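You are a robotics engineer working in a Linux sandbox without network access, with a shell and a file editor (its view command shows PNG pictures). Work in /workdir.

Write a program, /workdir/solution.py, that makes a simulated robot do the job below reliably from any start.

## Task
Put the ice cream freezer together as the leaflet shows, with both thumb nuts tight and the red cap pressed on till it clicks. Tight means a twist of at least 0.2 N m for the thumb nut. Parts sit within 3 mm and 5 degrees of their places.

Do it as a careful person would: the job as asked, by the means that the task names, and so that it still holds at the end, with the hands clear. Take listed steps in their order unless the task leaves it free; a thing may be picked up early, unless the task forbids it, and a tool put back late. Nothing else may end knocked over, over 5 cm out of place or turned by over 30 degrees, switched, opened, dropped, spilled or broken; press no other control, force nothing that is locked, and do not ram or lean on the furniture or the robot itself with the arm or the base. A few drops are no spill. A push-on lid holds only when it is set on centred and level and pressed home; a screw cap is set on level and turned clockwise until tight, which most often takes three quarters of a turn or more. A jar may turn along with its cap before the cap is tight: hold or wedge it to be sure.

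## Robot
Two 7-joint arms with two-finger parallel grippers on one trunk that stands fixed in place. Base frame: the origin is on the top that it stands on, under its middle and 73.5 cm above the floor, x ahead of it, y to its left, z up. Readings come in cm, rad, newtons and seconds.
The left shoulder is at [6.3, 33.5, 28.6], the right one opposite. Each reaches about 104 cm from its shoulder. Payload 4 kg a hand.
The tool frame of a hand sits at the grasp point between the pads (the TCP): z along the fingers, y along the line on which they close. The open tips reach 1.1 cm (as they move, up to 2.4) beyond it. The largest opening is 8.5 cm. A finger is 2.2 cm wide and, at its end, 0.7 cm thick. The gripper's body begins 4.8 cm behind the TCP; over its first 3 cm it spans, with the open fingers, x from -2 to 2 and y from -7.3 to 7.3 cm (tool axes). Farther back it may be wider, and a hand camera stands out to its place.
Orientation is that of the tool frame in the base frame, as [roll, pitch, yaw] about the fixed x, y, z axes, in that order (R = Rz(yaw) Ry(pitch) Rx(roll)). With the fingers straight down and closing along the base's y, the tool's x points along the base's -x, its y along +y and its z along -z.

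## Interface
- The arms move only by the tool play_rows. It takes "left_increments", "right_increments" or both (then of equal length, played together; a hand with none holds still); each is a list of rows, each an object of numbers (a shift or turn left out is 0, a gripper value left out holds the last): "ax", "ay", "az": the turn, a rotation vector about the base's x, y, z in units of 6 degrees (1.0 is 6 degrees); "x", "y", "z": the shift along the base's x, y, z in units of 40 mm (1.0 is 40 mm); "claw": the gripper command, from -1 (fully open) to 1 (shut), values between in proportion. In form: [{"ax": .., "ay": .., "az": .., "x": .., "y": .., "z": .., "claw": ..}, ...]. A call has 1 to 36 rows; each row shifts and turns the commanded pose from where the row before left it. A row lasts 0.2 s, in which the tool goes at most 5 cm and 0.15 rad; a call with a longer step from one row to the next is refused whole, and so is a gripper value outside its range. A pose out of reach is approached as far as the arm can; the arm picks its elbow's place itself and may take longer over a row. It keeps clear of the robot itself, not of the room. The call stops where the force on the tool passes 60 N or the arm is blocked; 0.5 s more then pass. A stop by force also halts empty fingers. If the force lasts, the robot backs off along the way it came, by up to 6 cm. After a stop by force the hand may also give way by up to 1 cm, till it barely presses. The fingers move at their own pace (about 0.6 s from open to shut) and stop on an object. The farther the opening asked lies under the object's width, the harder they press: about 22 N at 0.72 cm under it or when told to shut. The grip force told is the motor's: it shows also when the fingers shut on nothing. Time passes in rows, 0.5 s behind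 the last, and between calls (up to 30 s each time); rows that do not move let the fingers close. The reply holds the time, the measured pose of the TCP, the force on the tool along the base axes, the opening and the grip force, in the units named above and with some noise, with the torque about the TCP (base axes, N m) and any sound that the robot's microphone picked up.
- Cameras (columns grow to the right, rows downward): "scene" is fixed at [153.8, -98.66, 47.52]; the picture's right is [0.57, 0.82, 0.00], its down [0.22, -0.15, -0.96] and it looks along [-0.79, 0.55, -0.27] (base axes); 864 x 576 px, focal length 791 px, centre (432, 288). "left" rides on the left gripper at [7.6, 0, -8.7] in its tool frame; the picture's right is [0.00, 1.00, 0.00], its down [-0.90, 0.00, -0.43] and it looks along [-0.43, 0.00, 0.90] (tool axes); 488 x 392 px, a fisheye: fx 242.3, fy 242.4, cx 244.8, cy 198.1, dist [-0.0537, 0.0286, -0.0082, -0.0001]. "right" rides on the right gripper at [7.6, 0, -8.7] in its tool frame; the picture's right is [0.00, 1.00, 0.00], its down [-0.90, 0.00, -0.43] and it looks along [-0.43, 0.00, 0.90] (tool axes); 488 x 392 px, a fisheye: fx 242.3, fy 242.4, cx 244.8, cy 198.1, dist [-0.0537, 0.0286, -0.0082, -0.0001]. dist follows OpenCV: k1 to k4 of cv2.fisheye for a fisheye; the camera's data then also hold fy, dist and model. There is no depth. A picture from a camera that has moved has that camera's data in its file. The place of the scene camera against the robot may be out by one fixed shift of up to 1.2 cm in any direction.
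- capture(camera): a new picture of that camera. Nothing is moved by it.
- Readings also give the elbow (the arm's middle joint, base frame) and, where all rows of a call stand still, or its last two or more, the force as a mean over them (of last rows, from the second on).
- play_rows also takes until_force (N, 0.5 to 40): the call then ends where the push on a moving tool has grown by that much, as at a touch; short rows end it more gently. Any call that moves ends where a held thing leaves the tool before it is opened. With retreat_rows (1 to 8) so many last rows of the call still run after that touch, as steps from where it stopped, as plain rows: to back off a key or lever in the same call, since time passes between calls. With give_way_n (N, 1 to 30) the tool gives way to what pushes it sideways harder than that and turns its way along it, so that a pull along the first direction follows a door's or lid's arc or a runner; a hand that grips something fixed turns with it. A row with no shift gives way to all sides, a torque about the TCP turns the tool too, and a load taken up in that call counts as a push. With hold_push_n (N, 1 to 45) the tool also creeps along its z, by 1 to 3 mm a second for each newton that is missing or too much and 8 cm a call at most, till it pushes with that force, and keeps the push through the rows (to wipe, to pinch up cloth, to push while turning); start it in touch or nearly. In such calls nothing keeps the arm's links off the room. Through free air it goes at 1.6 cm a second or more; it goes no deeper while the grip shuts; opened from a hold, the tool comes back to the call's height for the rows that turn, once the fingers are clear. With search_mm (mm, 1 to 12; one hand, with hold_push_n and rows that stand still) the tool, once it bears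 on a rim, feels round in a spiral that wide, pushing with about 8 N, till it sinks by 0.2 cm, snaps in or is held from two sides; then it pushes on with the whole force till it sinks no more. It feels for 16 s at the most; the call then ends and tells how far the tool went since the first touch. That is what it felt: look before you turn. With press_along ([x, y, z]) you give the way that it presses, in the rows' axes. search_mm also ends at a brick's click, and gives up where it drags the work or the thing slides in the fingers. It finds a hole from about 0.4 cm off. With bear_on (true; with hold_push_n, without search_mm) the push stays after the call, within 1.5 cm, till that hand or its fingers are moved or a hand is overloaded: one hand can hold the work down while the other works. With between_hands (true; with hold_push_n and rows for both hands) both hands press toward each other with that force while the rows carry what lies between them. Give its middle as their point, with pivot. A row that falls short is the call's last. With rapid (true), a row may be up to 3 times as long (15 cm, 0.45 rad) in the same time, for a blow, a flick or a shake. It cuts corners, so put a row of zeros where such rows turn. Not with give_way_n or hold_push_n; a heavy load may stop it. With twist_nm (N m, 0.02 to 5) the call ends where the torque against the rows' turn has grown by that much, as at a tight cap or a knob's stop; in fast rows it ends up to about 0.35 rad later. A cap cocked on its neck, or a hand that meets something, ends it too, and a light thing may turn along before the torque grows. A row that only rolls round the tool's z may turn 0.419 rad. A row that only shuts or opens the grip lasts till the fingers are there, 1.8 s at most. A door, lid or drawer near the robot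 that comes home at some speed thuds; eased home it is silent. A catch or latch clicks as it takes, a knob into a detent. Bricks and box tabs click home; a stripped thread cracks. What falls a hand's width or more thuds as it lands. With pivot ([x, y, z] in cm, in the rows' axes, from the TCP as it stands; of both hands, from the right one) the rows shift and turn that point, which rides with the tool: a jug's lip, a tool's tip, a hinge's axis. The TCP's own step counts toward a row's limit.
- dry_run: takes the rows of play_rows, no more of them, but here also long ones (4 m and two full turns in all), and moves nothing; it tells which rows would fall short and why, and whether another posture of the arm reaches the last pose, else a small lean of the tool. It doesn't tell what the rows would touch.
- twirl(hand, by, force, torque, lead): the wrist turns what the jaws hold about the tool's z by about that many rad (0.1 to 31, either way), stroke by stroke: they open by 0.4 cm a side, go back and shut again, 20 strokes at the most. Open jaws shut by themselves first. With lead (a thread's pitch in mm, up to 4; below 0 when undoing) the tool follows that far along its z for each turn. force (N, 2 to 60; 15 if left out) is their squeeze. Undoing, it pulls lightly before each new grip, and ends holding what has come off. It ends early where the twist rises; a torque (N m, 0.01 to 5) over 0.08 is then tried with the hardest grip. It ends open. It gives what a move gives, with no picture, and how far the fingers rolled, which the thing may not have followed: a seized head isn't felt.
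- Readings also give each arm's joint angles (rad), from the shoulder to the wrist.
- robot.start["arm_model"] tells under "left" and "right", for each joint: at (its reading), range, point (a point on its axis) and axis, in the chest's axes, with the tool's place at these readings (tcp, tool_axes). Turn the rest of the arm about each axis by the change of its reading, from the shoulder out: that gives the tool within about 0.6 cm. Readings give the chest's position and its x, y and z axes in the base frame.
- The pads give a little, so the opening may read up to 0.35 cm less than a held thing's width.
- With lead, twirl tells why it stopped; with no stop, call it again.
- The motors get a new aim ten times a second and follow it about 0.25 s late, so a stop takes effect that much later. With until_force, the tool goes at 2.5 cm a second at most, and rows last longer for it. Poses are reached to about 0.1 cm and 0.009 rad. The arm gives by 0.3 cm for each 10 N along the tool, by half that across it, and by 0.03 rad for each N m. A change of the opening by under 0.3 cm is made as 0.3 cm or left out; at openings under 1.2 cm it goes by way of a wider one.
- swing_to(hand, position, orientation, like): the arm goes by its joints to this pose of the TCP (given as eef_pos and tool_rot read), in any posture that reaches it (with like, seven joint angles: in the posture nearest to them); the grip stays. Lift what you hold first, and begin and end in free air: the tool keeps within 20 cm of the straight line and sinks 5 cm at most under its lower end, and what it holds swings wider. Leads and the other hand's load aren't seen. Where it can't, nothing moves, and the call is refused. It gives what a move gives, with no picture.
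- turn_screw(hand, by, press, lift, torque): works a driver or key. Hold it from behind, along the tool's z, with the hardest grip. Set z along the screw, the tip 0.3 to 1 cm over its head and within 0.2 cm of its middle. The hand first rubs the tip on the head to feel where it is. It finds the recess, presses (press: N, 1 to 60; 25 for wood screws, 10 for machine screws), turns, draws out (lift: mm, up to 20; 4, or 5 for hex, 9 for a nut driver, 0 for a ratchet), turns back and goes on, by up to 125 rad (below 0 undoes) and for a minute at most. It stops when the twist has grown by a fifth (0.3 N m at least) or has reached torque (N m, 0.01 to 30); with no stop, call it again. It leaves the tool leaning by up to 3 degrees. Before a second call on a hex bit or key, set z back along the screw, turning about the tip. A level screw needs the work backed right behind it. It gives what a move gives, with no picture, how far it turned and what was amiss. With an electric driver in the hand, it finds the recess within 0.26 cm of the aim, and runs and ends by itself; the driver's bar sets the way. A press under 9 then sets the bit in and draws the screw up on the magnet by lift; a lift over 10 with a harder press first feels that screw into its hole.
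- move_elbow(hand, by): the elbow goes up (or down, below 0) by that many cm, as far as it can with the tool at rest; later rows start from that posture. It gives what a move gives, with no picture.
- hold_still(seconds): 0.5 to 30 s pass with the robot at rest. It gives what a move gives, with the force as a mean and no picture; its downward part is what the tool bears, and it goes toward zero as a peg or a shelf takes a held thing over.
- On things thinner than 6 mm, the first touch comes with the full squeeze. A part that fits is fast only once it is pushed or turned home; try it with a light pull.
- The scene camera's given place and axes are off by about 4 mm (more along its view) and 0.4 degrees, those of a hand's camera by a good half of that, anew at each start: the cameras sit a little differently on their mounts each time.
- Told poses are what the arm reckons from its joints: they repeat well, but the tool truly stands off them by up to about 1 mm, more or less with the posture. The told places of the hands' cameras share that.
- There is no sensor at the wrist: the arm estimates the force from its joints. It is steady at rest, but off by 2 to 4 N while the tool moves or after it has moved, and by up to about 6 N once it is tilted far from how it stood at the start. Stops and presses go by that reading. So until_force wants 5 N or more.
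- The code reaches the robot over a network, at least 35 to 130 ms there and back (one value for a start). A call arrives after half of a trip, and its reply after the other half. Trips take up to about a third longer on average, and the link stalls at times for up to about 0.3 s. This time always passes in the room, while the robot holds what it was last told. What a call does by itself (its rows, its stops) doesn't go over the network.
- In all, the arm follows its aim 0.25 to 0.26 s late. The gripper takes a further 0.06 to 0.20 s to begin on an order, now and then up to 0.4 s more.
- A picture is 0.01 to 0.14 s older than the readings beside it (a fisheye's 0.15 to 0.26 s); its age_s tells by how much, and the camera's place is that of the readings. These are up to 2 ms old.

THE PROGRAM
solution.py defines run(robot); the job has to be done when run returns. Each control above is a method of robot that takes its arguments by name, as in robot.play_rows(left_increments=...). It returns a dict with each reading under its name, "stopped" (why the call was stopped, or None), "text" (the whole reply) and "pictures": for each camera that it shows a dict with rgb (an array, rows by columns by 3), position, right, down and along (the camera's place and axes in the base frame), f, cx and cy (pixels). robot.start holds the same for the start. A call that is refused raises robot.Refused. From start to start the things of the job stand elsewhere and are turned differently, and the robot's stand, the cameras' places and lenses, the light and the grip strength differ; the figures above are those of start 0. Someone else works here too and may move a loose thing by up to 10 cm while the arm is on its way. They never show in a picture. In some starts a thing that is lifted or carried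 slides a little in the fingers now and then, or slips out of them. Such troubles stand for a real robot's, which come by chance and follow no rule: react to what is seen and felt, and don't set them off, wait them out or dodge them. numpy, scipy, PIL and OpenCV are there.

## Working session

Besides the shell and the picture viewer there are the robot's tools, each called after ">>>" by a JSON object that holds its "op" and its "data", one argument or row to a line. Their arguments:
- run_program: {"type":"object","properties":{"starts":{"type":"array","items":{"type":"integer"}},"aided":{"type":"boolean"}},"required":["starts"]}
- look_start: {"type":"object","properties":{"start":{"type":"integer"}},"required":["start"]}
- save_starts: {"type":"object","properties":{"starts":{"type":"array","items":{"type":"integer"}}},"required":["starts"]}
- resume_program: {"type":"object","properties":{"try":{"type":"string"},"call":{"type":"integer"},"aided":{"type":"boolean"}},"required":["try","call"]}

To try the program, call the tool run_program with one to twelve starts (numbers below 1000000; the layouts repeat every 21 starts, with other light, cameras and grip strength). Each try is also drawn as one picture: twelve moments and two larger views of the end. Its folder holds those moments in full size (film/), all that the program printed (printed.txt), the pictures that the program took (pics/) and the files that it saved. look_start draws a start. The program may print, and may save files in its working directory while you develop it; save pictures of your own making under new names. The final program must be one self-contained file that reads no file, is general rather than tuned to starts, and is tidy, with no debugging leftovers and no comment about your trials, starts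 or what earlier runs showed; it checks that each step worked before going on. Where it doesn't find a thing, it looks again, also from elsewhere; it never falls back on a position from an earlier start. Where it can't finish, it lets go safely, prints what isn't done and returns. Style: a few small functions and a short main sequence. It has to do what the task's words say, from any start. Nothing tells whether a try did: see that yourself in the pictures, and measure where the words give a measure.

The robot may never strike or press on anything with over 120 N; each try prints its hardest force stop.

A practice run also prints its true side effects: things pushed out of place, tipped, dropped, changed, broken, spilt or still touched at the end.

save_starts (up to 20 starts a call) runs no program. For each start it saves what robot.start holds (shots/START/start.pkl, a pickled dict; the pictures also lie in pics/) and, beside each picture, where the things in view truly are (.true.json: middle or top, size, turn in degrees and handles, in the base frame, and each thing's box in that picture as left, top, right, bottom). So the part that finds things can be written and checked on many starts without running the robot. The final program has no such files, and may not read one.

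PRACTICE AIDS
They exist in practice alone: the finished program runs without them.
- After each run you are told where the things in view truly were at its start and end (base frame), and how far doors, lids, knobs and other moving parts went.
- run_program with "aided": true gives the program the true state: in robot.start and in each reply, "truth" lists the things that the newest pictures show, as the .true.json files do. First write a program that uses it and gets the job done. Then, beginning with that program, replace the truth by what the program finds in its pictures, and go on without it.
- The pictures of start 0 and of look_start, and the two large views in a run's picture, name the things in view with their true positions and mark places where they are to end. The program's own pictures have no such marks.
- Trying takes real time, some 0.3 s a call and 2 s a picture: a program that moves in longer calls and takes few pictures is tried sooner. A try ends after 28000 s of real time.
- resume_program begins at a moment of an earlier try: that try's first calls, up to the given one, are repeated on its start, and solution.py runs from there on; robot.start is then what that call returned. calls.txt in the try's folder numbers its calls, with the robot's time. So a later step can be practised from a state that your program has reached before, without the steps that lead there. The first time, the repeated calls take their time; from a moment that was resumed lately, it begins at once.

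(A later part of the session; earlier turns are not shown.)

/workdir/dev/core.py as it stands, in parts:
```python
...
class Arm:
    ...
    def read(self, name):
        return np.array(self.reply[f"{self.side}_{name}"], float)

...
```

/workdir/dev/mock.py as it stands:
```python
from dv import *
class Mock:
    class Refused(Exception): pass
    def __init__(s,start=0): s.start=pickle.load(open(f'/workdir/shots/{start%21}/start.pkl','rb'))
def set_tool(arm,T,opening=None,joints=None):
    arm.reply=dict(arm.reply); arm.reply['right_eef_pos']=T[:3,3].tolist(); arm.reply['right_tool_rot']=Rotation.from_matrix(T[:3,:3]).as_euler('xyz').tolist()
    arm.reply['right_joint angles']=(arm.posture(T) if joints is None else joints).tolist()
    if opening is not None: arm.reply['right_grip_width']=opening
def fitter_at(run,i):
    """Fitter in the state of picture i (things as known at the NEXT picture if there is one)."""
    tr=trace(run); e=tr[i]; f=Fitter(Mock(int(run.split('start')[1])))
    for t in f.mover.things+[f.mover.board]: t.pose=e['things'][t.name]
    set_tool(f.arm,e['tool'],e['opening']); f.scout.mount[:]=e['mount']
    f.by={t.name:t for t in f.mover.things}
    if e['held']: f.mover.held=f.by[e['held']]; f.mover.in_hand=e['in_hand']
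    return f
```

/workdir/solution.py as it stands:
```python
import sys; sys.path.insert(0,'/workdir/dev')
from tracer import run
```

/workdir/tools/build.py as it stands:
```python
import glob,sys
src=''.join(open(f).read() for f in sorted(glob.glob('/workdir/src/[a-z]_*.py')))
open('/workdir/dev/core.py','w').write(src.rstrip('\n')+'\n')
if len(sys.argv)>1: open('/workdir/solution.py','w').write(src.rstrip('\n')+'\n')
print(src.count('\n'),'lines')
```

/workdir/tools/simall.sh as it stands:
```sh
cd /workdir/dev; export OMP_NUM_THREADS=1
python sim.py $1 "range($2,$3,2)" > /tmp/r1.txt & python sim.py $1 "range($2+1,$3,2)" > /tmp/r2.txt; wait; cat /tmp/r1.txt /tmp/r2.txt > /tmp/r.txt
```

```bash
cd /workdir; cat src/g_hand.py src/h_job.py
```

```text
# ---------------------------------------------------------------- picking up and setting down

SPARE_OPENING, STANDOFF, TOUCH_N = 1.6, 7.0, 6.0


def lean_of(tools):
    return tilt_of(tools @ DOWN)


def backed(tools, by=STANDOFF):
    return tools @ pose(-by * Z)


class Handler:
    """Picks parts up and sets them down."""

    def __init__(self, mover, scout):
        self.mover, self.scout, self.arm, self.tub = mover, scout, mover.arm, scout.tub

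    def strain(self, tools, rise):
        """How awkward it is to work at tool poses, and to leave them backward or upward."""
        return np.max([self.arm.strain(each) for each in (tools, backed(tools), pose(rise * Z) @ tools)], 0)

    def has_room(self, tool, width, obstacles, margin):
        """Whether the hand, opened for a width, can come to a pose from behind."""
        return all(obstacles.gap(self.mover.hand(width + SPARE_OPENING), backed(tool, by)) > margin for by in (0, 1, 2.5, 4.5, 7))

    def hover_height(self, part):
        """How far over its seat a part is clear of the studs and the shaft."""
        return (18.9 if part.shape in (CAN, DASHER) else 21.3) - part.height

    def seat_costs(self, part, grasps):
        """For each grasp and each of the part's seats, how awkward it is to put it there."""
        return self.strain(part.seats(self.tub) @ grasps[:, None], self.hover_height(part))

    def choose_seat(self, part, grasp, width, obstacles):
        """Which of its seats a part is best put into with a grasp, or None."""
        seats, costs = part.seats(self.tub), self.seat_costs(part, grasp[None])[0]
        tools = seats @ grasp
        costs += 0.2 * np.abs(self.arm.posture(tools) - self.arm.read("joint angles")).max(1)
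        free = (k for margin in (0.8, 0.1) for k, in cheapest(costs) if self.has_room(tools[k], width, obstacles, margin))
        return next(free, None)

    def choose_grasp(self, part, shunned):
        """The best grasp of a part, a way to it, and whether it will do for mounting, not just for a better place."""
        tools, leans = part.pose @ part.grasps, lean_of(part.grasps)
        around_it, without_it = self.mover.obstacles(), self.mover.obstacles(part)
        costs = part.costs + self.strain(tools, 4) + lean_of(tools) ** 2 + np.where(lean_of(tools) < 1.3, 0, np.inf)
        for tool in shunned:
            costs += 3 * np.exp(-np.linalg.norm((tools - tool)[:, :3], axis=(1, 2)) ** 2)
        direct = (leans < 0.27) & (part.costs < MAKESHIFT)
        mounting = np.full(len(tools), np.inf)
        mounting[direct] = self.seat_costs(part, part.grasps[direct]).min(1) + 6 * leans[direct]
        costs = costs + np.array([6 + 2 * leans + 6 * np.maximum(leans - 0.8, 0), mounting])
        for margin, (mounts, k) in product((0.2, 0.05), cheapest(costs)):
            if self.has_room(tools[k], part.widths[k], around_it, margin) and self.mover.way_up(backed(tools[k]), 3, around_it):
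                if not mounts or self.choose_seat(part, part.grasps[k], part.widths[k], without_it) is not None:
                    return k, bool(mounts)
        raise Trouble("there is no way to grip it")

    def pick(self, part, k):
        """Take a part up with one of its grasps, after a last look at it."""
        self.arm.grip(part.widths[k] + SPARE_OPENING)
        self.mover.travel(backed(part.pose @ part.grasps[k]))
        before, upright = part.centre, pose(axes=part.pose[:3, :3].T)
        seen = self.scout.track(part, [self.scout.snap()], doubt_of(0.2 * (X + Y), 0.002, upright), least=0.3)
        if not seen or np.linalg.norm(part.centre - before) > 0.6:
            raise Trouble("it is no longer where it was")
        goal = part.pose @ part.grasps[k]
        self.mover.check(self.arm.move(backed(goal, 0.8), stride=0.5, until_force=8))
        self.lower(goal)
        self.arm.grip(0)
        if not -0.45 < self.arm.opening - part.widths[k] < 0.35 or self.arm.opening < 0.15:
            raise Trouble("the fingers did not close on it as they should")
        self.mover.held, self.mover.in_hand = part, inverse(self.arm.tool) @ part.pose
        self.lift()
        self.scout.gauge_load([self.scout.snap()], aside=0.15)
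        self.draw_in()

    def lift(self):
        """Raise the held part straight up till it is free."""
        held, obstacles = self.arm.tool @ self.mover.in_hand, self.mover.obstacles()
        rise = next((rise for rise in range(3, 22) if obstacles.gap(self.mover.held.shape, pose(rise * Z) @ held) > 1.2), 3)
        self.mover.check(self.arm.shift(rise * Z, stride=0.6))

    def draw_in(self):
        """Bring the held part away from the table's edges while it is still low, in up to two straight moves."""
        mover, obstacles = self.mover, self.mover.obstacles()
        shifts = np.array(list(product(range(-21, 22, 3), range(-15, 16, 3), (0, 2, 5))))
        for _ in range(2):
            start, tools = self.arm.tool, pose(shifts) @ self.arm.tool
            gains = mover.exposure(start) - mover.exposure(tools)
            costs = 0.1 * np.linalg.norm(shifts * [1, 1, 4], axis=1) + self.arm.strain(tools) - gains
            for k, in cheapest(np.where(gains > 2, costs, np.inf)):
                if mover.gaps(tools[k], obstacles).min() > 2 and mover.is_straight(start, tools[k], obstacles):
                    mover.follow([tools[k]])
                    break

    def lower(self, *goals):
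        """Go slowly from pose to pose, till something is touched."""
        stopped = self.arm.move(*goals, stride=0.12, until_force=TOUCH_N)
        self.mover.check("" if "as much as was asked" in stopped else stopped)

    def release(self):
        """Open the fingers and draw them back."""
        part, self.mover.held = self.mover.held, None
        if part:
            part.pose = self.arm.tool @ self.mover.in_hand
        self.arm.grip(self.arm.opening + SPARE_OPENING)
        self.arm.move(self.arm.within_reach(backed(self.arm.tool)), stride=1.0)

    def free_spots(self):
        """The spots of the board for the held part, and a cost for each: they should be near, roomy and easy to reach."""
        mover, shape = self.mover, self.mover.held.shape
        spots = apply(mover.board.pose, np.array(list(product(range(-32, 33, 3), range(-12, 13, 3), [BOARD_TOP]))))
        taken = np.concatenate([apply(thing.pose, thing.shape.cloud[::5]) for thing in self.scout.others(None)])
        room = np.array([np.linalg.norm(spots[:, None, :2] - taken[:, :2], axis=2).min(1), within_rim(mover.board, spots) + 4])
        costs = 0.5 * np.maximum(min(shape.radius, 5) + 9 - room, 0).sum(0) + 0.06 * np.linalg.norm(spots - self.arm.tool[:3, 3], axis=1)
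        costs += 2 * self.strain(pose(spots + (2 * shape.middle[2] + 2) * Z) @ DOWN, 6)
        return spots[room[0] > 4], costs[room[0] > 4]

    def resting_places(self):
        """Tool poses that put the held part on a free spot, as upright as can be, and a cost for each."""
        mover, shape, (spots, spot_costs) = self.mover, self.mover.held.shape, self.free_spots()
        upright = pose(axes=(level(self.arm.tool @ mover.in_hand) @ inverse(mover.in_hand))[:3, :3])
        tips = turn(np.outer(np.linspace(0, 1, 7), step_of(level(upright @ DOWN) @ inverse(upright @ DOWN))[3:]))
        tools = turn(around(12)[:, None, None] * Z) @ tips @ upright
        parts = tools @ mover.in_hand
        lowest = apply(parts, shape.corners)[..., 2].min(-1)
        drop = np.maximum(lowest + 0.25 - apply(tools, mover.hand().corners)[..., 2].min(-1), 0)
        offsets = -apply(parts, shape.middle[None])[..., 0, :] * (X + Y) + (drop - lowest)[..., None] * Z
        tools = pose(spots[:, None, None] + offsets) @ tools
        return tools, spot_costs[:, None, None] + self.strain(tools, 5) + lean_of(tools) ** 2 + 12 * tilt_of(parts) + 3 * drop

    def is_vacant(self, tool, obstacles):
        """Whether the held part would stand free and wholly on the board at a tool pose, with room for the hand."""
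        mover, place = self.mover, tool @ self.mover.in_hand
        return (ground_height(mover.board, apply(place, mover.held.shape.corners)).all()
                and obstacles.gap(mover.held.shape, pose(3 * Z) @ place) > 2.5
                and all(self.has_room(pose(rise * Z) @ tool, self.arm.opening, obstacles, 0.05 + rise / 2) for rise in (4, 2, 0)))

    def set_down(self):
        """Stand the held part on the board. Of about equally good places, one with a low way to it is taken."""
        (tools, costs), obstacles = self.resting_places(), self.mover.obstacles()
        vacant = list(islice((k for k in islice(cheapest(costs), 600) if self.is_vacant(tools[k], obstacles)), 120))
        for planner, extra_cost in ((self.mover.low_route, 2.5), (self.mover.route, np.inf)):
            for k in vacant:
                if costs[k] < costs[vacant[0]] + extra_cost and (legs := planner(pose(4 * Z) @ tools[k])):
                    self.mover.follow(legs)
                    self.lower(pose(-0.1 * Z) @ tools[k])
                    return self.release()
        raise Trouble("there is no place to set it down")

    def get_clear(self):
        """Whatever has happened: put down what is still held, and take the open hand out from among the things."""
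        if self.mover.held:
            self.lift()
            self.set_down()
        elif self.mover.headroom(self.arm.tool) < 2:
            self.release()


# ---------------------------------------------------------------- the job

ATTEMPTS, PECKS, PRESS_N = 20, 45, (15, 22, 30, 35)
RUN_DOWN_NM, TIGHT_NM, THREAD_MM, NUT_TRAVEL = 0.07, 0.27, 1.25, 0.7


class Fitter:
    """Mounts the parts on the tub."""

    def __init__(self, robot):
        self.arm, self.spare_arm = Arm(robot, "right"), Arm(robot, "left")
        self.tub, self.parts = freezer()
        self.mover = Mover(self.arm, Thing("board", BOARD), [self.tub, *self.parts])
        self.scout = Scout(self.mover, self.tub)
        self.handler = Handler(self.mover, self.scout)

    def park_spare_arm(self):
        arm = self.spare_arm
        arm.shift((46 - arm.tool[2, 3]) * Z)
        arm.move(pose((40, 24, 46), arm.tool[:3, :3]))

    def tool_for(self, part, seat, height, offset=0 * Z):
        """The tool pose that holds a part over one of its seats."""
        return pose(height * Z + offset) @ part.seats(self.tub)[seat] @ inverse(self.mover.in_hand)

    def height_of(self, part):
        """How far the held part is over its seat."""
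        return (self.arm.tool @ self.mover.in_hand)[2, 3] - self.tub.pose[2, 3] - part.height

    def sight(self, part, seat):
        """From both sides of its seat, measure the held part and what it goes onto."""
        hover, views = self.tool_for(part, seat, self.handler.hover_height(part)), []
        self.mover.travel(hover)
        obstacles, far = self.mover.obstacles(), 2.5 + part.shape.corners[:, 1].max()
        for side in BOTH:
            asides = hover @ pose(np.outer((far, 0.6 * far), side * Y))
            self.mover.glide(next((aside for aside in asides if self.mover.is_straight(hover, aside, obstacles)), hover))
            views.append(self.scout.snap())
        self.scout.gauge_load(views)
        self.scout.track_tub(views)
        for spot, _ in part.stages:
            self.scout.track(spot.thing, views, doubt_of(0.1 * (X + Y), 0), spot.edges, least=0.3)

    def feel_down(self, part, seat, offset, floor):
        """Lower the held part to a height over its seat; where it catches, lift it a little and try it just beside.

        Returns the offset from the seat with which it got there.
        """
        centre, caught_at, tries, height = offset, np.inf, 0, self.height_of(part)
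        self.arm.settle(self.tool_for(part, seat, height, offset))
        while tries <= PECKS:
            way = [self.tool_for(part, seat, each, offset) for each in (height, floor - 0.5)]
            self.handler.lower(pose((height - self.height_of(part)) * Z) @ self.arm.tool, *way)
            if self.height_of(part) > floor + part.slack:
                self.scout.gauge_load([self.scout.snap()])
            reached = self.height_of(part)
            if reached < floor + part.slack:
                return offset
            centre, caught_at, tries = (offset, reached, 1) if reached < caught_at - 0.45 else (centre, caught_at, tries + 1)
            aside = (0.1 + 0.006 * tries) * np.sqrt(0.755 * tries % 1) * np.array([1.15 * np.cos(3.58 * tries), np.sin(3.58 * tries), 0])
            offset, height = centre + self.arm.tool[:3, :3] @ aside * (X + Y), reached + 0.45
        raise Trouble("it would not go into its place")

    def insert(self, part, seat):
        """Bring the held part down into its seat, stage by stage; what the aim was off in one is allowed for in the next."""
        error = 0 * Z
        self.mover.glide(self.tool_for(part, seat, self.handler.hover_height(part)))
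        for spot, floor in part.stages:
            aim = spot.place - part.spot.place
            error = self.feel_down(part, seat, aim + error, floor) - aim

    def seat_error(self, part):
        """The shift and the turn from the nearest of a part's seats to where it is."""
        errors = step_of(inverse(part.seats(self.tub)) @ part.pose)
        return errors[np.abs(errors[:, 5]).argmin()]

    def lies_in_seat(self, part):
        error, travel = self.seat_error(part), NUT_TRAVEL * (part.shape is NUT)
        askew = np.linalg.norm(error[3:5]) > 0.12 or len(part.yaws) == 2 and abs(error[5]) > 0.08
        return np.linalg.norm(error[:2]) < 0.4 and -0.3 - travel < error[2] < 0.3 and not askew

    def check_seated(self, part):
        """Look whether a part sits in its place, and if it seems not to, again from elsewhere; returns the finding."""
        for _ in range(2):
            views = self.scout.views_of(part.pose[:3, 3] * (X + Y) + 22.5 * Z, 17, [None] * 2, part)
            self.scout.track_tub(views)
            if self.scout.track(part, views, doubt_of(0.15, (0.01, 0.01, 0.03)), least=0.35) and self.lies_in_seat(part):
                return True
        part.mounted = False
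        return False

    def put_on(self, part, shunned):
        """One try to mount a part; one that lies badly is only brought to a better place. Returns whether it is on."""
        self.scout.locate(part)
        part.mounted = self.lies_in_seat(part)
        if part.mounted:
            return True
        grasp, mounts = self.handler.choose_grasp(part, shunned)
        shunned.append(part.pose @ part.grasps[grasp])
        self.handler.pick(part, grasp)
        seat = self.handler.choose_seat(part, inverse(self.mover.in_hand), self.arm.opening, self.mover.obstacles())
        if not mounts or seat is None:
            self.handler.set_down()
            return False
        self.sight(part, seat)
        self.insert(part, seat)
        self.handler.release()
        part.mounted, part.pose[2, 3] = True, self.tub.pose[2, 3] + part.height
        return self.check_seated(part)

    def reach_over(self, part, opening, height):
        """Bring the fingers, pointing down, over a mounted part and their tips to a height over its foot."""
        self.arm.grip(opening)
        x, y, _ = part.seats(self.tub)[0, :3, 3]
        tools = pose((x, y, part.pose[2, 3] + height + tip_reach(opening))) @ turn(around(24)[:, None] * Z) @ DOWN
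        tools, obstacles = np.array([self.arm.within_reach(tool) for tool in tools]), self.mover.obstacles(part)
        costs = self.arm.strain(tools) + np.abs(self.arm.posture(tools)[:, 6])
        tool = next((tools[k] for k, in cheapest(costs) if obstacles.gap(self.mover.hand(), tools[k]) > 0.2), None)
        if tool is None:
            raise Trouble("it cannot be reached")
        above = self.arm.within_reach(pose(4 * Z) @ tool)
        self.mover.travel(above)
        self.arm.settle(above)
        self.handler.lower(tool)
        self.arm.settle(pose((tool[0, 3], tool[1, 3], self.arm.tool[2, 3]), tool[:3, :3]))

    def twirl(self, by, torque):
        """Turn the nut between the fingers clockwise; returns whether the twist rose to the torque."""
        return "rose to the torque" in self.arm.call("twirl", hand="right", by=by, torque=torque, lead=THREAD_MM)

    def tighten(self, nut):
        """Run a nut down its stud and twist it till the wrist feels the torque; returns whether it is down and tight."""
        self.reach_over(nut, 4.0, 0.45)
        tight = any(self.twirl(15, RUN_DOWN_NM) for _ in range(4)) and any(self.twirl(0.4, TIGHT_NM) for _ in range(3))
        self.handler.release()
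        return self.check_seated(nut) and tight and self.seat_error(nut)[2] < 0.3 - NUT_TRAVEL

    def press_home(self, cap, forces):
        """Press the cap with the shut finger tips, harder at each try; returns whether it has clicked."""
        if not self.has_clicked():
            self.reach_over(cap, 0, 2.2)
            self.arm.shift(-2 * Z, stride=0.08, until_force=next(forces, PRESS_N[-1]))
            self.arm.shift(5 * Z)
        return self.check_seated(cap) and self.has_clicked()

    def has_clicked(self):
        return any("snap" in sound for sound in self.arm.sounds)

    def fasten(self, part, forces):
        """Tighten a nut or press the cap home; the other parts need nothing. Returns whether it is fast."""
        if part.shape is NUT:
            return self.tighten(part)
        return part.shape is not CAP or self.press_home(part, forces)

    def fit(self, part):
        """Put a part on and fasten it, trying again from whatever state a mishap leaves."""
        shunned, forces, troubled = [], iter(PRESS_N), False
        self.arm.sounds.clear()
        for _ in range(ATTEMPTS):
            try:
                if troubled:
                    self.handler.get_clear()
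                troubled = False
                on = self.check_seated(part) if part.mounted else self.put_on(part, shunned)
                if on and self.fasten(part, forces):
                    return
            except Trouble as trouble:
                print(f"{part.name}: {trouble}; trying again")
                troubled = True
        raise Failure(f"all tries with the {part.name} went wrong")

    def withdraw(self):
        """Leave the hand empty and clear of everything."""
        try:
            self.handler.get_clear()
        except Trouble:
            self.arm.shift(-self.arm.tool[2, 3] * Z, stride=0.3, until_force=TOUCH_N)
            self.handler.release()


def run(robot):
    fitter = Fitter(robot)
    to_do = list(fitter.parts)
    try:
        fitter.park_spare_arm()
        fitter.scout.survey()
        while to_do:
            fitter.fit(to_do[0])
            to_do.pop(0)
        print("The freezer is put together.")
    except (Failure, Trouble) as reason:
        print(f"Stopped, as {reason}. Not fitted: {', '.join(part.name for part in to_do)}.")
    fitter.withdraw()
```

```bash
cd /workdir; python tools/build.py; (time bash tools/simall.sh whole 0 21) 2>&1 | tail -4; cut -c1-150 /tmp/r.txt | tail -25; awk 'length>140' dev/core.py | wc -l; awk '{ if (length>m) m=length } END {print m}' dev/core.py; python -m pyflakes dev/core.py 2>&1 | head; grep -n '#' dev/core.py | grep -v -- '-----' | cut -c1-170
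```

```text
1485 lines

real	2m41.360s
user	4m49.556s
sys	0m0.596s
0 can:M das:lM lid:lllM bri:lM fir:lM sec:lM cra:llhlllM red:llM elbows 29 19s
2 can:M das:llh~h~lM['! dasher: there is no free way for the arm; try set_down/follow/some_way'] lid:llM bri:hllM fir:llh~lM sec:lM cra:lM red:lM elbo
4 can:llM das:lM lid:lllM bri:M fir:lhlM sec:lM cra:lllM red:lM elbows 16 14s
6 can:M das:lM lid:lM bri:lM fir:lM sec:llM cra:lhllllM['drift set_down'] red:lM elbows 22 12s
8 can:M das:lM lid:lllM bri:lh~lM fir:lM sec:M cra:lM red:lM elbows 17 12s
10 can:lM das:lM lid:llllM bri:lM fir:lM sec:lM cra:lh~lM red:llM elbows 11 14s
12 can:M das:lM lid:lllM bri:M fir:lM sec:llM cra:lM red:lM elbows 12 9s
14 can:M das:lM lid:lM bri:lhlM fir:lM sec:lM cra:lM red:lM elbows 13 11s
16 can:M das:lM lid:lM bri:lh~M fir:lM sec:M cra:lhM red:lM elbows 24 21s
18 can:M das:lM lid:lM bri:M fir:lM sec:lM cra:lhlM red:lM elbows 22 14s
20 can:lM das:llllM lid:lllM bri:lM fir:lM sec:lM cra:lM['HAND HITS -0.2 at [-0.  0. 11.] insert/feel_down/lower'] red:lM elbows 17 11s
1 can:lM das:llh~lM lid:lllM bri:M fir:llM sec:llM cra:lM red:lM elbows 25 16s
3 can:lM das:lh~lM lid:llM bri:M fir:lM sec:llllM cra:lM red:lM elbows 11 17s
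5 can:M das:lM lid:lllM bri:M fir:llM['twirl tilt 4'] sec:lM cra:lllM red:lM elbows 17 19s
7 can:M das:lM lid:lM bri:lM fir:lM sec:llM cra:lM['HAND HITS -0.2 at [ 0. -0. 11.] insert/feel_down/lower'] red:lM elbows 16 7s
9 can:M das:lM lid:lM bri:lM fir:lM sec:lM cra:lM['HAND HITS -0.2 at [-0.  0. 11.] insert/feel_down/lower'] red:lM elbows 28 8s
11 can:M das:lM lid:lM bri:lhM fir:M sec:lM cra:lM red:llM elbows 30 11s
13 can:M das:lM lid:lM bri:M fir:llM sec:llM cra:lllM red:lM elbows 14 11s
15 can:M das:lM lid:lM bri:M fir:lM sec:lM cra:lh~lM red:lM elbows 20 15s
17 can:M das:lM lid:lllM bri:lM fir:lM sec:lM cra:lh~lM red:llM elbows 14 11s
19 can:M das:llllM['drift set_down', 'joint limit [6] set_down'] lid:llllM bri:lM fir:lM sec:lM cra:llllM red:lM elbows 23 14s
0
139
python3.13: No module named pyflakes
306:MAKESHIFT = 3  # the cost from which a grasp only serves to bring a part to a better place
399:SHADES = {  # each colour as it runs from deep shade to glare, in RGB
574:STANDING, LYING, TUMBLED = np.array([(0, 0, 1), (0.5, 1, 0.5), (1, 1, 1)])  # ways to lie: how freely a shape turns about its axes
1118:        for shift, spin, tries, handicap in (((aside, 0.05, 0), (0.003, 0.002, 0.04), 6, 0),  # firm
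1119:                                             ((aside, 0.05, 0), (0.005, 0.08, 0.02), 12, 0.04),  # swung
1120:                                             ((0.1, 0.05, 0.45), (0.01, 0.06, 0.02), 30, 0.09),  # slid a little
1121:                                             ((0.1, 0.05, depth / 3), (0.01, 0.02, 0.02), 30, 0.16)):  # slid far
```

```bash
cd /workdir; cat dev/regauge.py; cat dev/tracer.py | head -80
```

```text
from mock import *
import sys,re,dv,core
n=0; same=0
for d in sorted(glob.glob('/workdir/runs/'+sys.argv[1])):
    run=d.split('/')[-1]; L=open(d+'/log.txt').read().splitlines(); count=0
    for j,l in enumerate(L):
        m=re.search(r'gauge_load fits \[(.*?)\] p(\d+) in hand .*?\] z .*?\] (.*?) \[(.*?)\].*err \[(.*?)\]',l)
        if not m or not re.search(sys.argv[2],m[3]): continue
        count+=1
        if count>5: break
        n+=1
        if n%2!=int(sys.argv[3]): continue
        i=int(m[2]); err=np.array(m[5].split(),float); true=np.array(m[4].split(),float)-err
        kind='sight' if 'track' in L[j+1] and 'tub' in L[j+1] else 'pick' if 'lower short' in L[j-1] and 'part at' not in L[j-1] else 'peck'
        f=fitter_at(run,i); views=[tview(run,k) for k in range(i-(kind=='sight'),i+1)]; fits=[]
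        def refit2(*a,**k): r=refit(*a,**k); fits.append(r[1]); return r
        core.refit=refit2
        f.scout.gauge_load(views,**({'aside':0.15} if kind=='pick' else {}))
        e=apply(views[-1].riders[0].pose@f.mover.in_hand,f.mover.held.shape.middle[None])[0]-true
        if max(np.linalg.norm(e),np.linalg.norm(err))>0.35: print(run[1:].replace('_start','_'),i,kind,'old',err.round(1),'new',e.round(1),np.array(fits),flush=True)
        else: same+=1
    dv._T.clear()
print('fine',same)
"""Wraps core with logging (log.txt) and picture keeping (trace.pkl)."""
import core,time,pickle,traceback,functools,os
from core import *
np.set_printoptions(precision=2,suppress=True,linewidth=200)
NAMES={'tub':'pine','can':'cream can','dasher':'dasher','lid':'can lid','bridge':'top bridge','crank':'freezer crank','red cap':'crank cap'}
S=dict(truth=[],t0=time.time(),arm=None,n=0,depth=0,pics=[],fits=[],last=None)
def log(*a):
    t=S['arm'].reply['time_s'] if S['arm'] else 0
    print(f"[{t:6.1f} {time.time()-S['t0']:4.0f} #{S['n']}]",' '*S['depth'],*a,file=open('log.txt','a'))
def versus(thing,T=None):
    T=thing.pose if T is None else T
    if T is None: return 'none'
    c=T[:3]@np.append(thing.shape.middle,1); key=NAMES.get(thing.name,'thumb')
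    ts=[t for t in S['truth'] if t['name'].startswith(key) and 'centre' in t]
    s=f"{thing.name} {c} tilt {np.degrees(tilt_of(T)):.1f} yaw {np.degrees(yaw_of(T)):.1f}"
    if ts:
        t=min(ts,key=lambda t:np.linalg.norm(c-t['centre'])); s+=f" | err {c-t['centre']} true tilt {t['tilt']} yaw {t['yaw']}"
    return s
def wrap(cls,name,after=None,enter=False):
    f=getattr(cls,name)
    @functools.wraps(f)
    def g(self,*a,**k):
        if enter: log('>',name,*[x.name for x in a if isinstance(x,Thing)]); S['depth']+=1
        try: r=f(self,*a,**k)
        except Trouble as e:
            if enter: log('! ',name,e)
            raise
        finally:
            if enter: S['depth']-=1
        if after:
            s=after(self,r,*a,**k)
            if s: log(name,s)
        return r
    setattr(cls,name,g)
class Robot:
    def __init__(s,r): s._r=r; s.start=r.start; s.Refused=r.Refused
    def __getattr__(s,n):
        f=getattr(s._r,n)
        def g(**k):
            try: r=f(**k)
            except s.Refused as e: log('   ~ REFUSED',n,e,S['arm'].read('joint angles'),np.round(k.get('like',0),2),np.round(k.get('position',0),1)); raise
            S['n']+=1
            if n=='capture': S['truth']=r.get('truth',[]); S['last']=r['pictures'][k['camera']]
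            else:
                extra=[l for l in r['text'].splitlines() if l.startswith(('heard','fingers rolled','strokes'))]
                st=r['stopped'] or ''
                if extra or st and 'as much as was asked' not in st: log('   ~',n,extra,st[:110])
            return r
        return g
def on_snap(self,v):
    m=self.mover; S['pics'].append(dict(pic={k:x for k,x in S['last'].items() if k!='rgb'},jpg=cv2.imencode('.png',S['last']['rgb'])[1],tool=v.riders[0].pose,opening=self.arm.opening,mount=self.mount.copy(),truth=S['truth'],
        held=m.held and m.held.name,in_hand=m.in_hand,n=S['n'],things={t.name:t.pose for t in m.things+[m.board]})); v.index=len(S['pics'])-1
_refine=core.refine
def refine2(*a,**k):
    r=_refine(*a,**k); S['fits'].append(r[1]); return r
core.refine=refine2
_refit=core.refit; S['refits']=[]
def refit2(*a,**k):
    r=_refit(*a,**k); S['refits'].append(r[1]); return r
core.refit=refit2
def shares():
    f=S['fits'][:]; S['fits'].clear(); return f"fit {max(f):.2f}/{len(f)}" if f else ''
def install():
    wrap(Scout,'snap',on_snap)
    wrap(Scout,'survey',lambda s,r: f"mount {step_of(s.mount)*[1,1,1,57,57,57]}\n"+'\n'.join('      '+versus(t) for t in s.mover.things),True)
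    wrap(Scout,'search',lambda s,r,t,views,*a,**k: f"q {r[0]:.2f} {shares()} p{views[0].index}-{views[-1].index} "+versus(t,r[1]))
    wrap(Scout,'locate',None,True)
    wrap(Scout,'track',lambda s,r,t,views,*a,**k: f"{r} {shares()} p{views[-1].index} "+versus(t))
    def load(s,r,views,**k):
        f=S['refits'][-4:]; S['fits'].clear(); h=s.mover.in_hand
        return f"fits {np.array(f)} p{views[-1].index} in hand {h[:3,3]} z {np.degrees(h[:2,2])} "+versus(s.mover.held,views[-1].riders[0].pose@h)
    wrap(Scout,'gauge_load',load)
    wrap(Handler,'choose_grasp',lambda s,r,p,*a: f"{r} cost {p.costs[r[0]]:.1f} lean {np.degrees(lean_of(p.grasps[r[0]])):.0f} tool tilt {np.degrees(lean_of(p.pose@p.grasps[r[0]])):.0f} q {s.arm.posture(p.pose@p.grasps[r[0]]).round(1)}")
    wrap(Handler,'pick',lambda s,r,*a: f"opening {s.arm.opening}",True); wrap(Handler,'set_down',None,True)
    def low(s,r,*goals):
        goal=goals[-1]; x=f"short {(s.arm.tool-goal)[:3,3]} F {s.arm.read('contact_force')}"
        return x+(f" part at {(s.arm.tool@s.mover.in_hand)[:3,3]}" if s.mover.held else '')
    wrap(Handler,'lower',low)
    for n in ('sight','insert','fit','tighten','press_home'): wrap(Fitter,n,None,True)
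    wrap(Handler,'get_clear',None,True); wrap(Mover,'follow',lambda s,r,legs: s.held and f"{['swing' if l.ndim==1 else l[:3,3].round(0).tolist() for l in legs]}")
```

```bash
cd /workdir/dev; export OMP_NUM_THREADS=1; (time (timeout 550 python regauge.py '038_start[456]*' 'nut|cap|crank|lid|bridge' 0 > /tmp/g0.txt 2>&1 & timeout 550 python regauge.py '038_start[456]*' 'nut|cap|crank' 1 > /tmp/g1.txt 2>&1; wait)) 2>&1 | grep real; cat /tmp/g0.txt /tmp/g1.txt | cut -c1-160 | tail -30
```

```text
real	0m20.283s
fine 30
fine 30
```

```bash
cd /workdir/dev; export OMP_NUM_THREADS=1; sed -i 's/if count>5: break/if count>60: break/' regauge.py; (time (timeout 560 python regauge.py '038_start[456]*' 'can|nut|cap|crank|lid|bridge' 0 > /tmp/g0.txt 2>&1 & timeout 560 python regauge.py '038_start[456]*' 'can|nut|cap|crank|lid|bridge' 1 > /tmp/g1.txt 2>&1; wait)) 2>&1 | grep real; cat /tmp/g0.txt /tmp/g1.txt | cut -c1-160 | tail -30
```

```text
real	2m56.663s
38_56 70 pick old [-0.  -0.4 -0. ] new [-0.  -0.4 -0. ] [0.55 0.64 0.65 0.65]
38_56 89 peck old [ 0.  -0.4  0.3] new [ 0.  -0.4  0.3] [0.61 0.64 0.63 0.63]
38_56 91 peck old [-0.1 -0.4  0.3] new [-0.1 -0.4  0.3] [0.64 0.64 0.64 0.65]
38_56 93 peck old [-0.  -0.4  0.3] new [-0.  -0.4  0.3] [0.61 0.62 0.62 0.63]
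38_56 95 peck old [-0.  -0.4  0.3] new [-0.  -0.4  0.3] [0.61 0.61 0.61 0.61]
fine 193
38_48 81 pick old [-0.1 -0.4  0. ] new [-0.1 -0.4  0. ] [0.56 0.65 0.65 0.63]
38_56 88 peck old [-0.  -0.4  0.3] new [-0.  -0.4  0.3] [0.61 0.61 0.62 0.61]
38_56 90 peck old [ 0.  -0.4  0.3] new [ 0.  -0.4  0.3] [0.63 0.65 0.65 0.65]
38_56 92 peck old [-0.  -0.3  0.3] new [-0.1 -0.3  0.3] [0.62 0.63 0.63 0.63]
38_56 94 peck old [ 0.  -0.4  0.3] new [ 0.  -0.4  0.3] [0.61 0.61 0.61 0.61]
38_56 96 peck old [ 0.  -0.4  0.3] new [ 0.1 -0.4  0.3] [0.62 0.62 0.62 0.62]
38_56 130 sight old [ 0.2 -0.2  0.3] new [ 0.2 -0.2  0.3] [0.61 0.66 0.67 0.66]
fine 192
```

```bash
cd /workdir; python tools/build.py x; cp -r src tmp/src_039; python -c "import ast;ast.parse(open('solution.py').read());import solution;print('ok')"; head -c 600 solution.py
```

```text
1485 lines
ok
"""Assemble the ice cream freezer with the right arm and its hand camera.

Every part is found by its colours, measured by fitting its edges in several
pictures, stood upright if need be, and lowered into place by sight and touch.
Lengths are in cm, angles in rad, and poses are 4 x 4 matrices in the base frame.
"""
from copy import copy
from functools import cached_property, lru_cache
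from itertools import islice, product

import cv2
import numpy as np
from scipy.linalg import block_diag
from scipy.spatial.transform import Rotation

X, Y, Z = np.eye(3)


class Trouble(Exception):
    """A step
```

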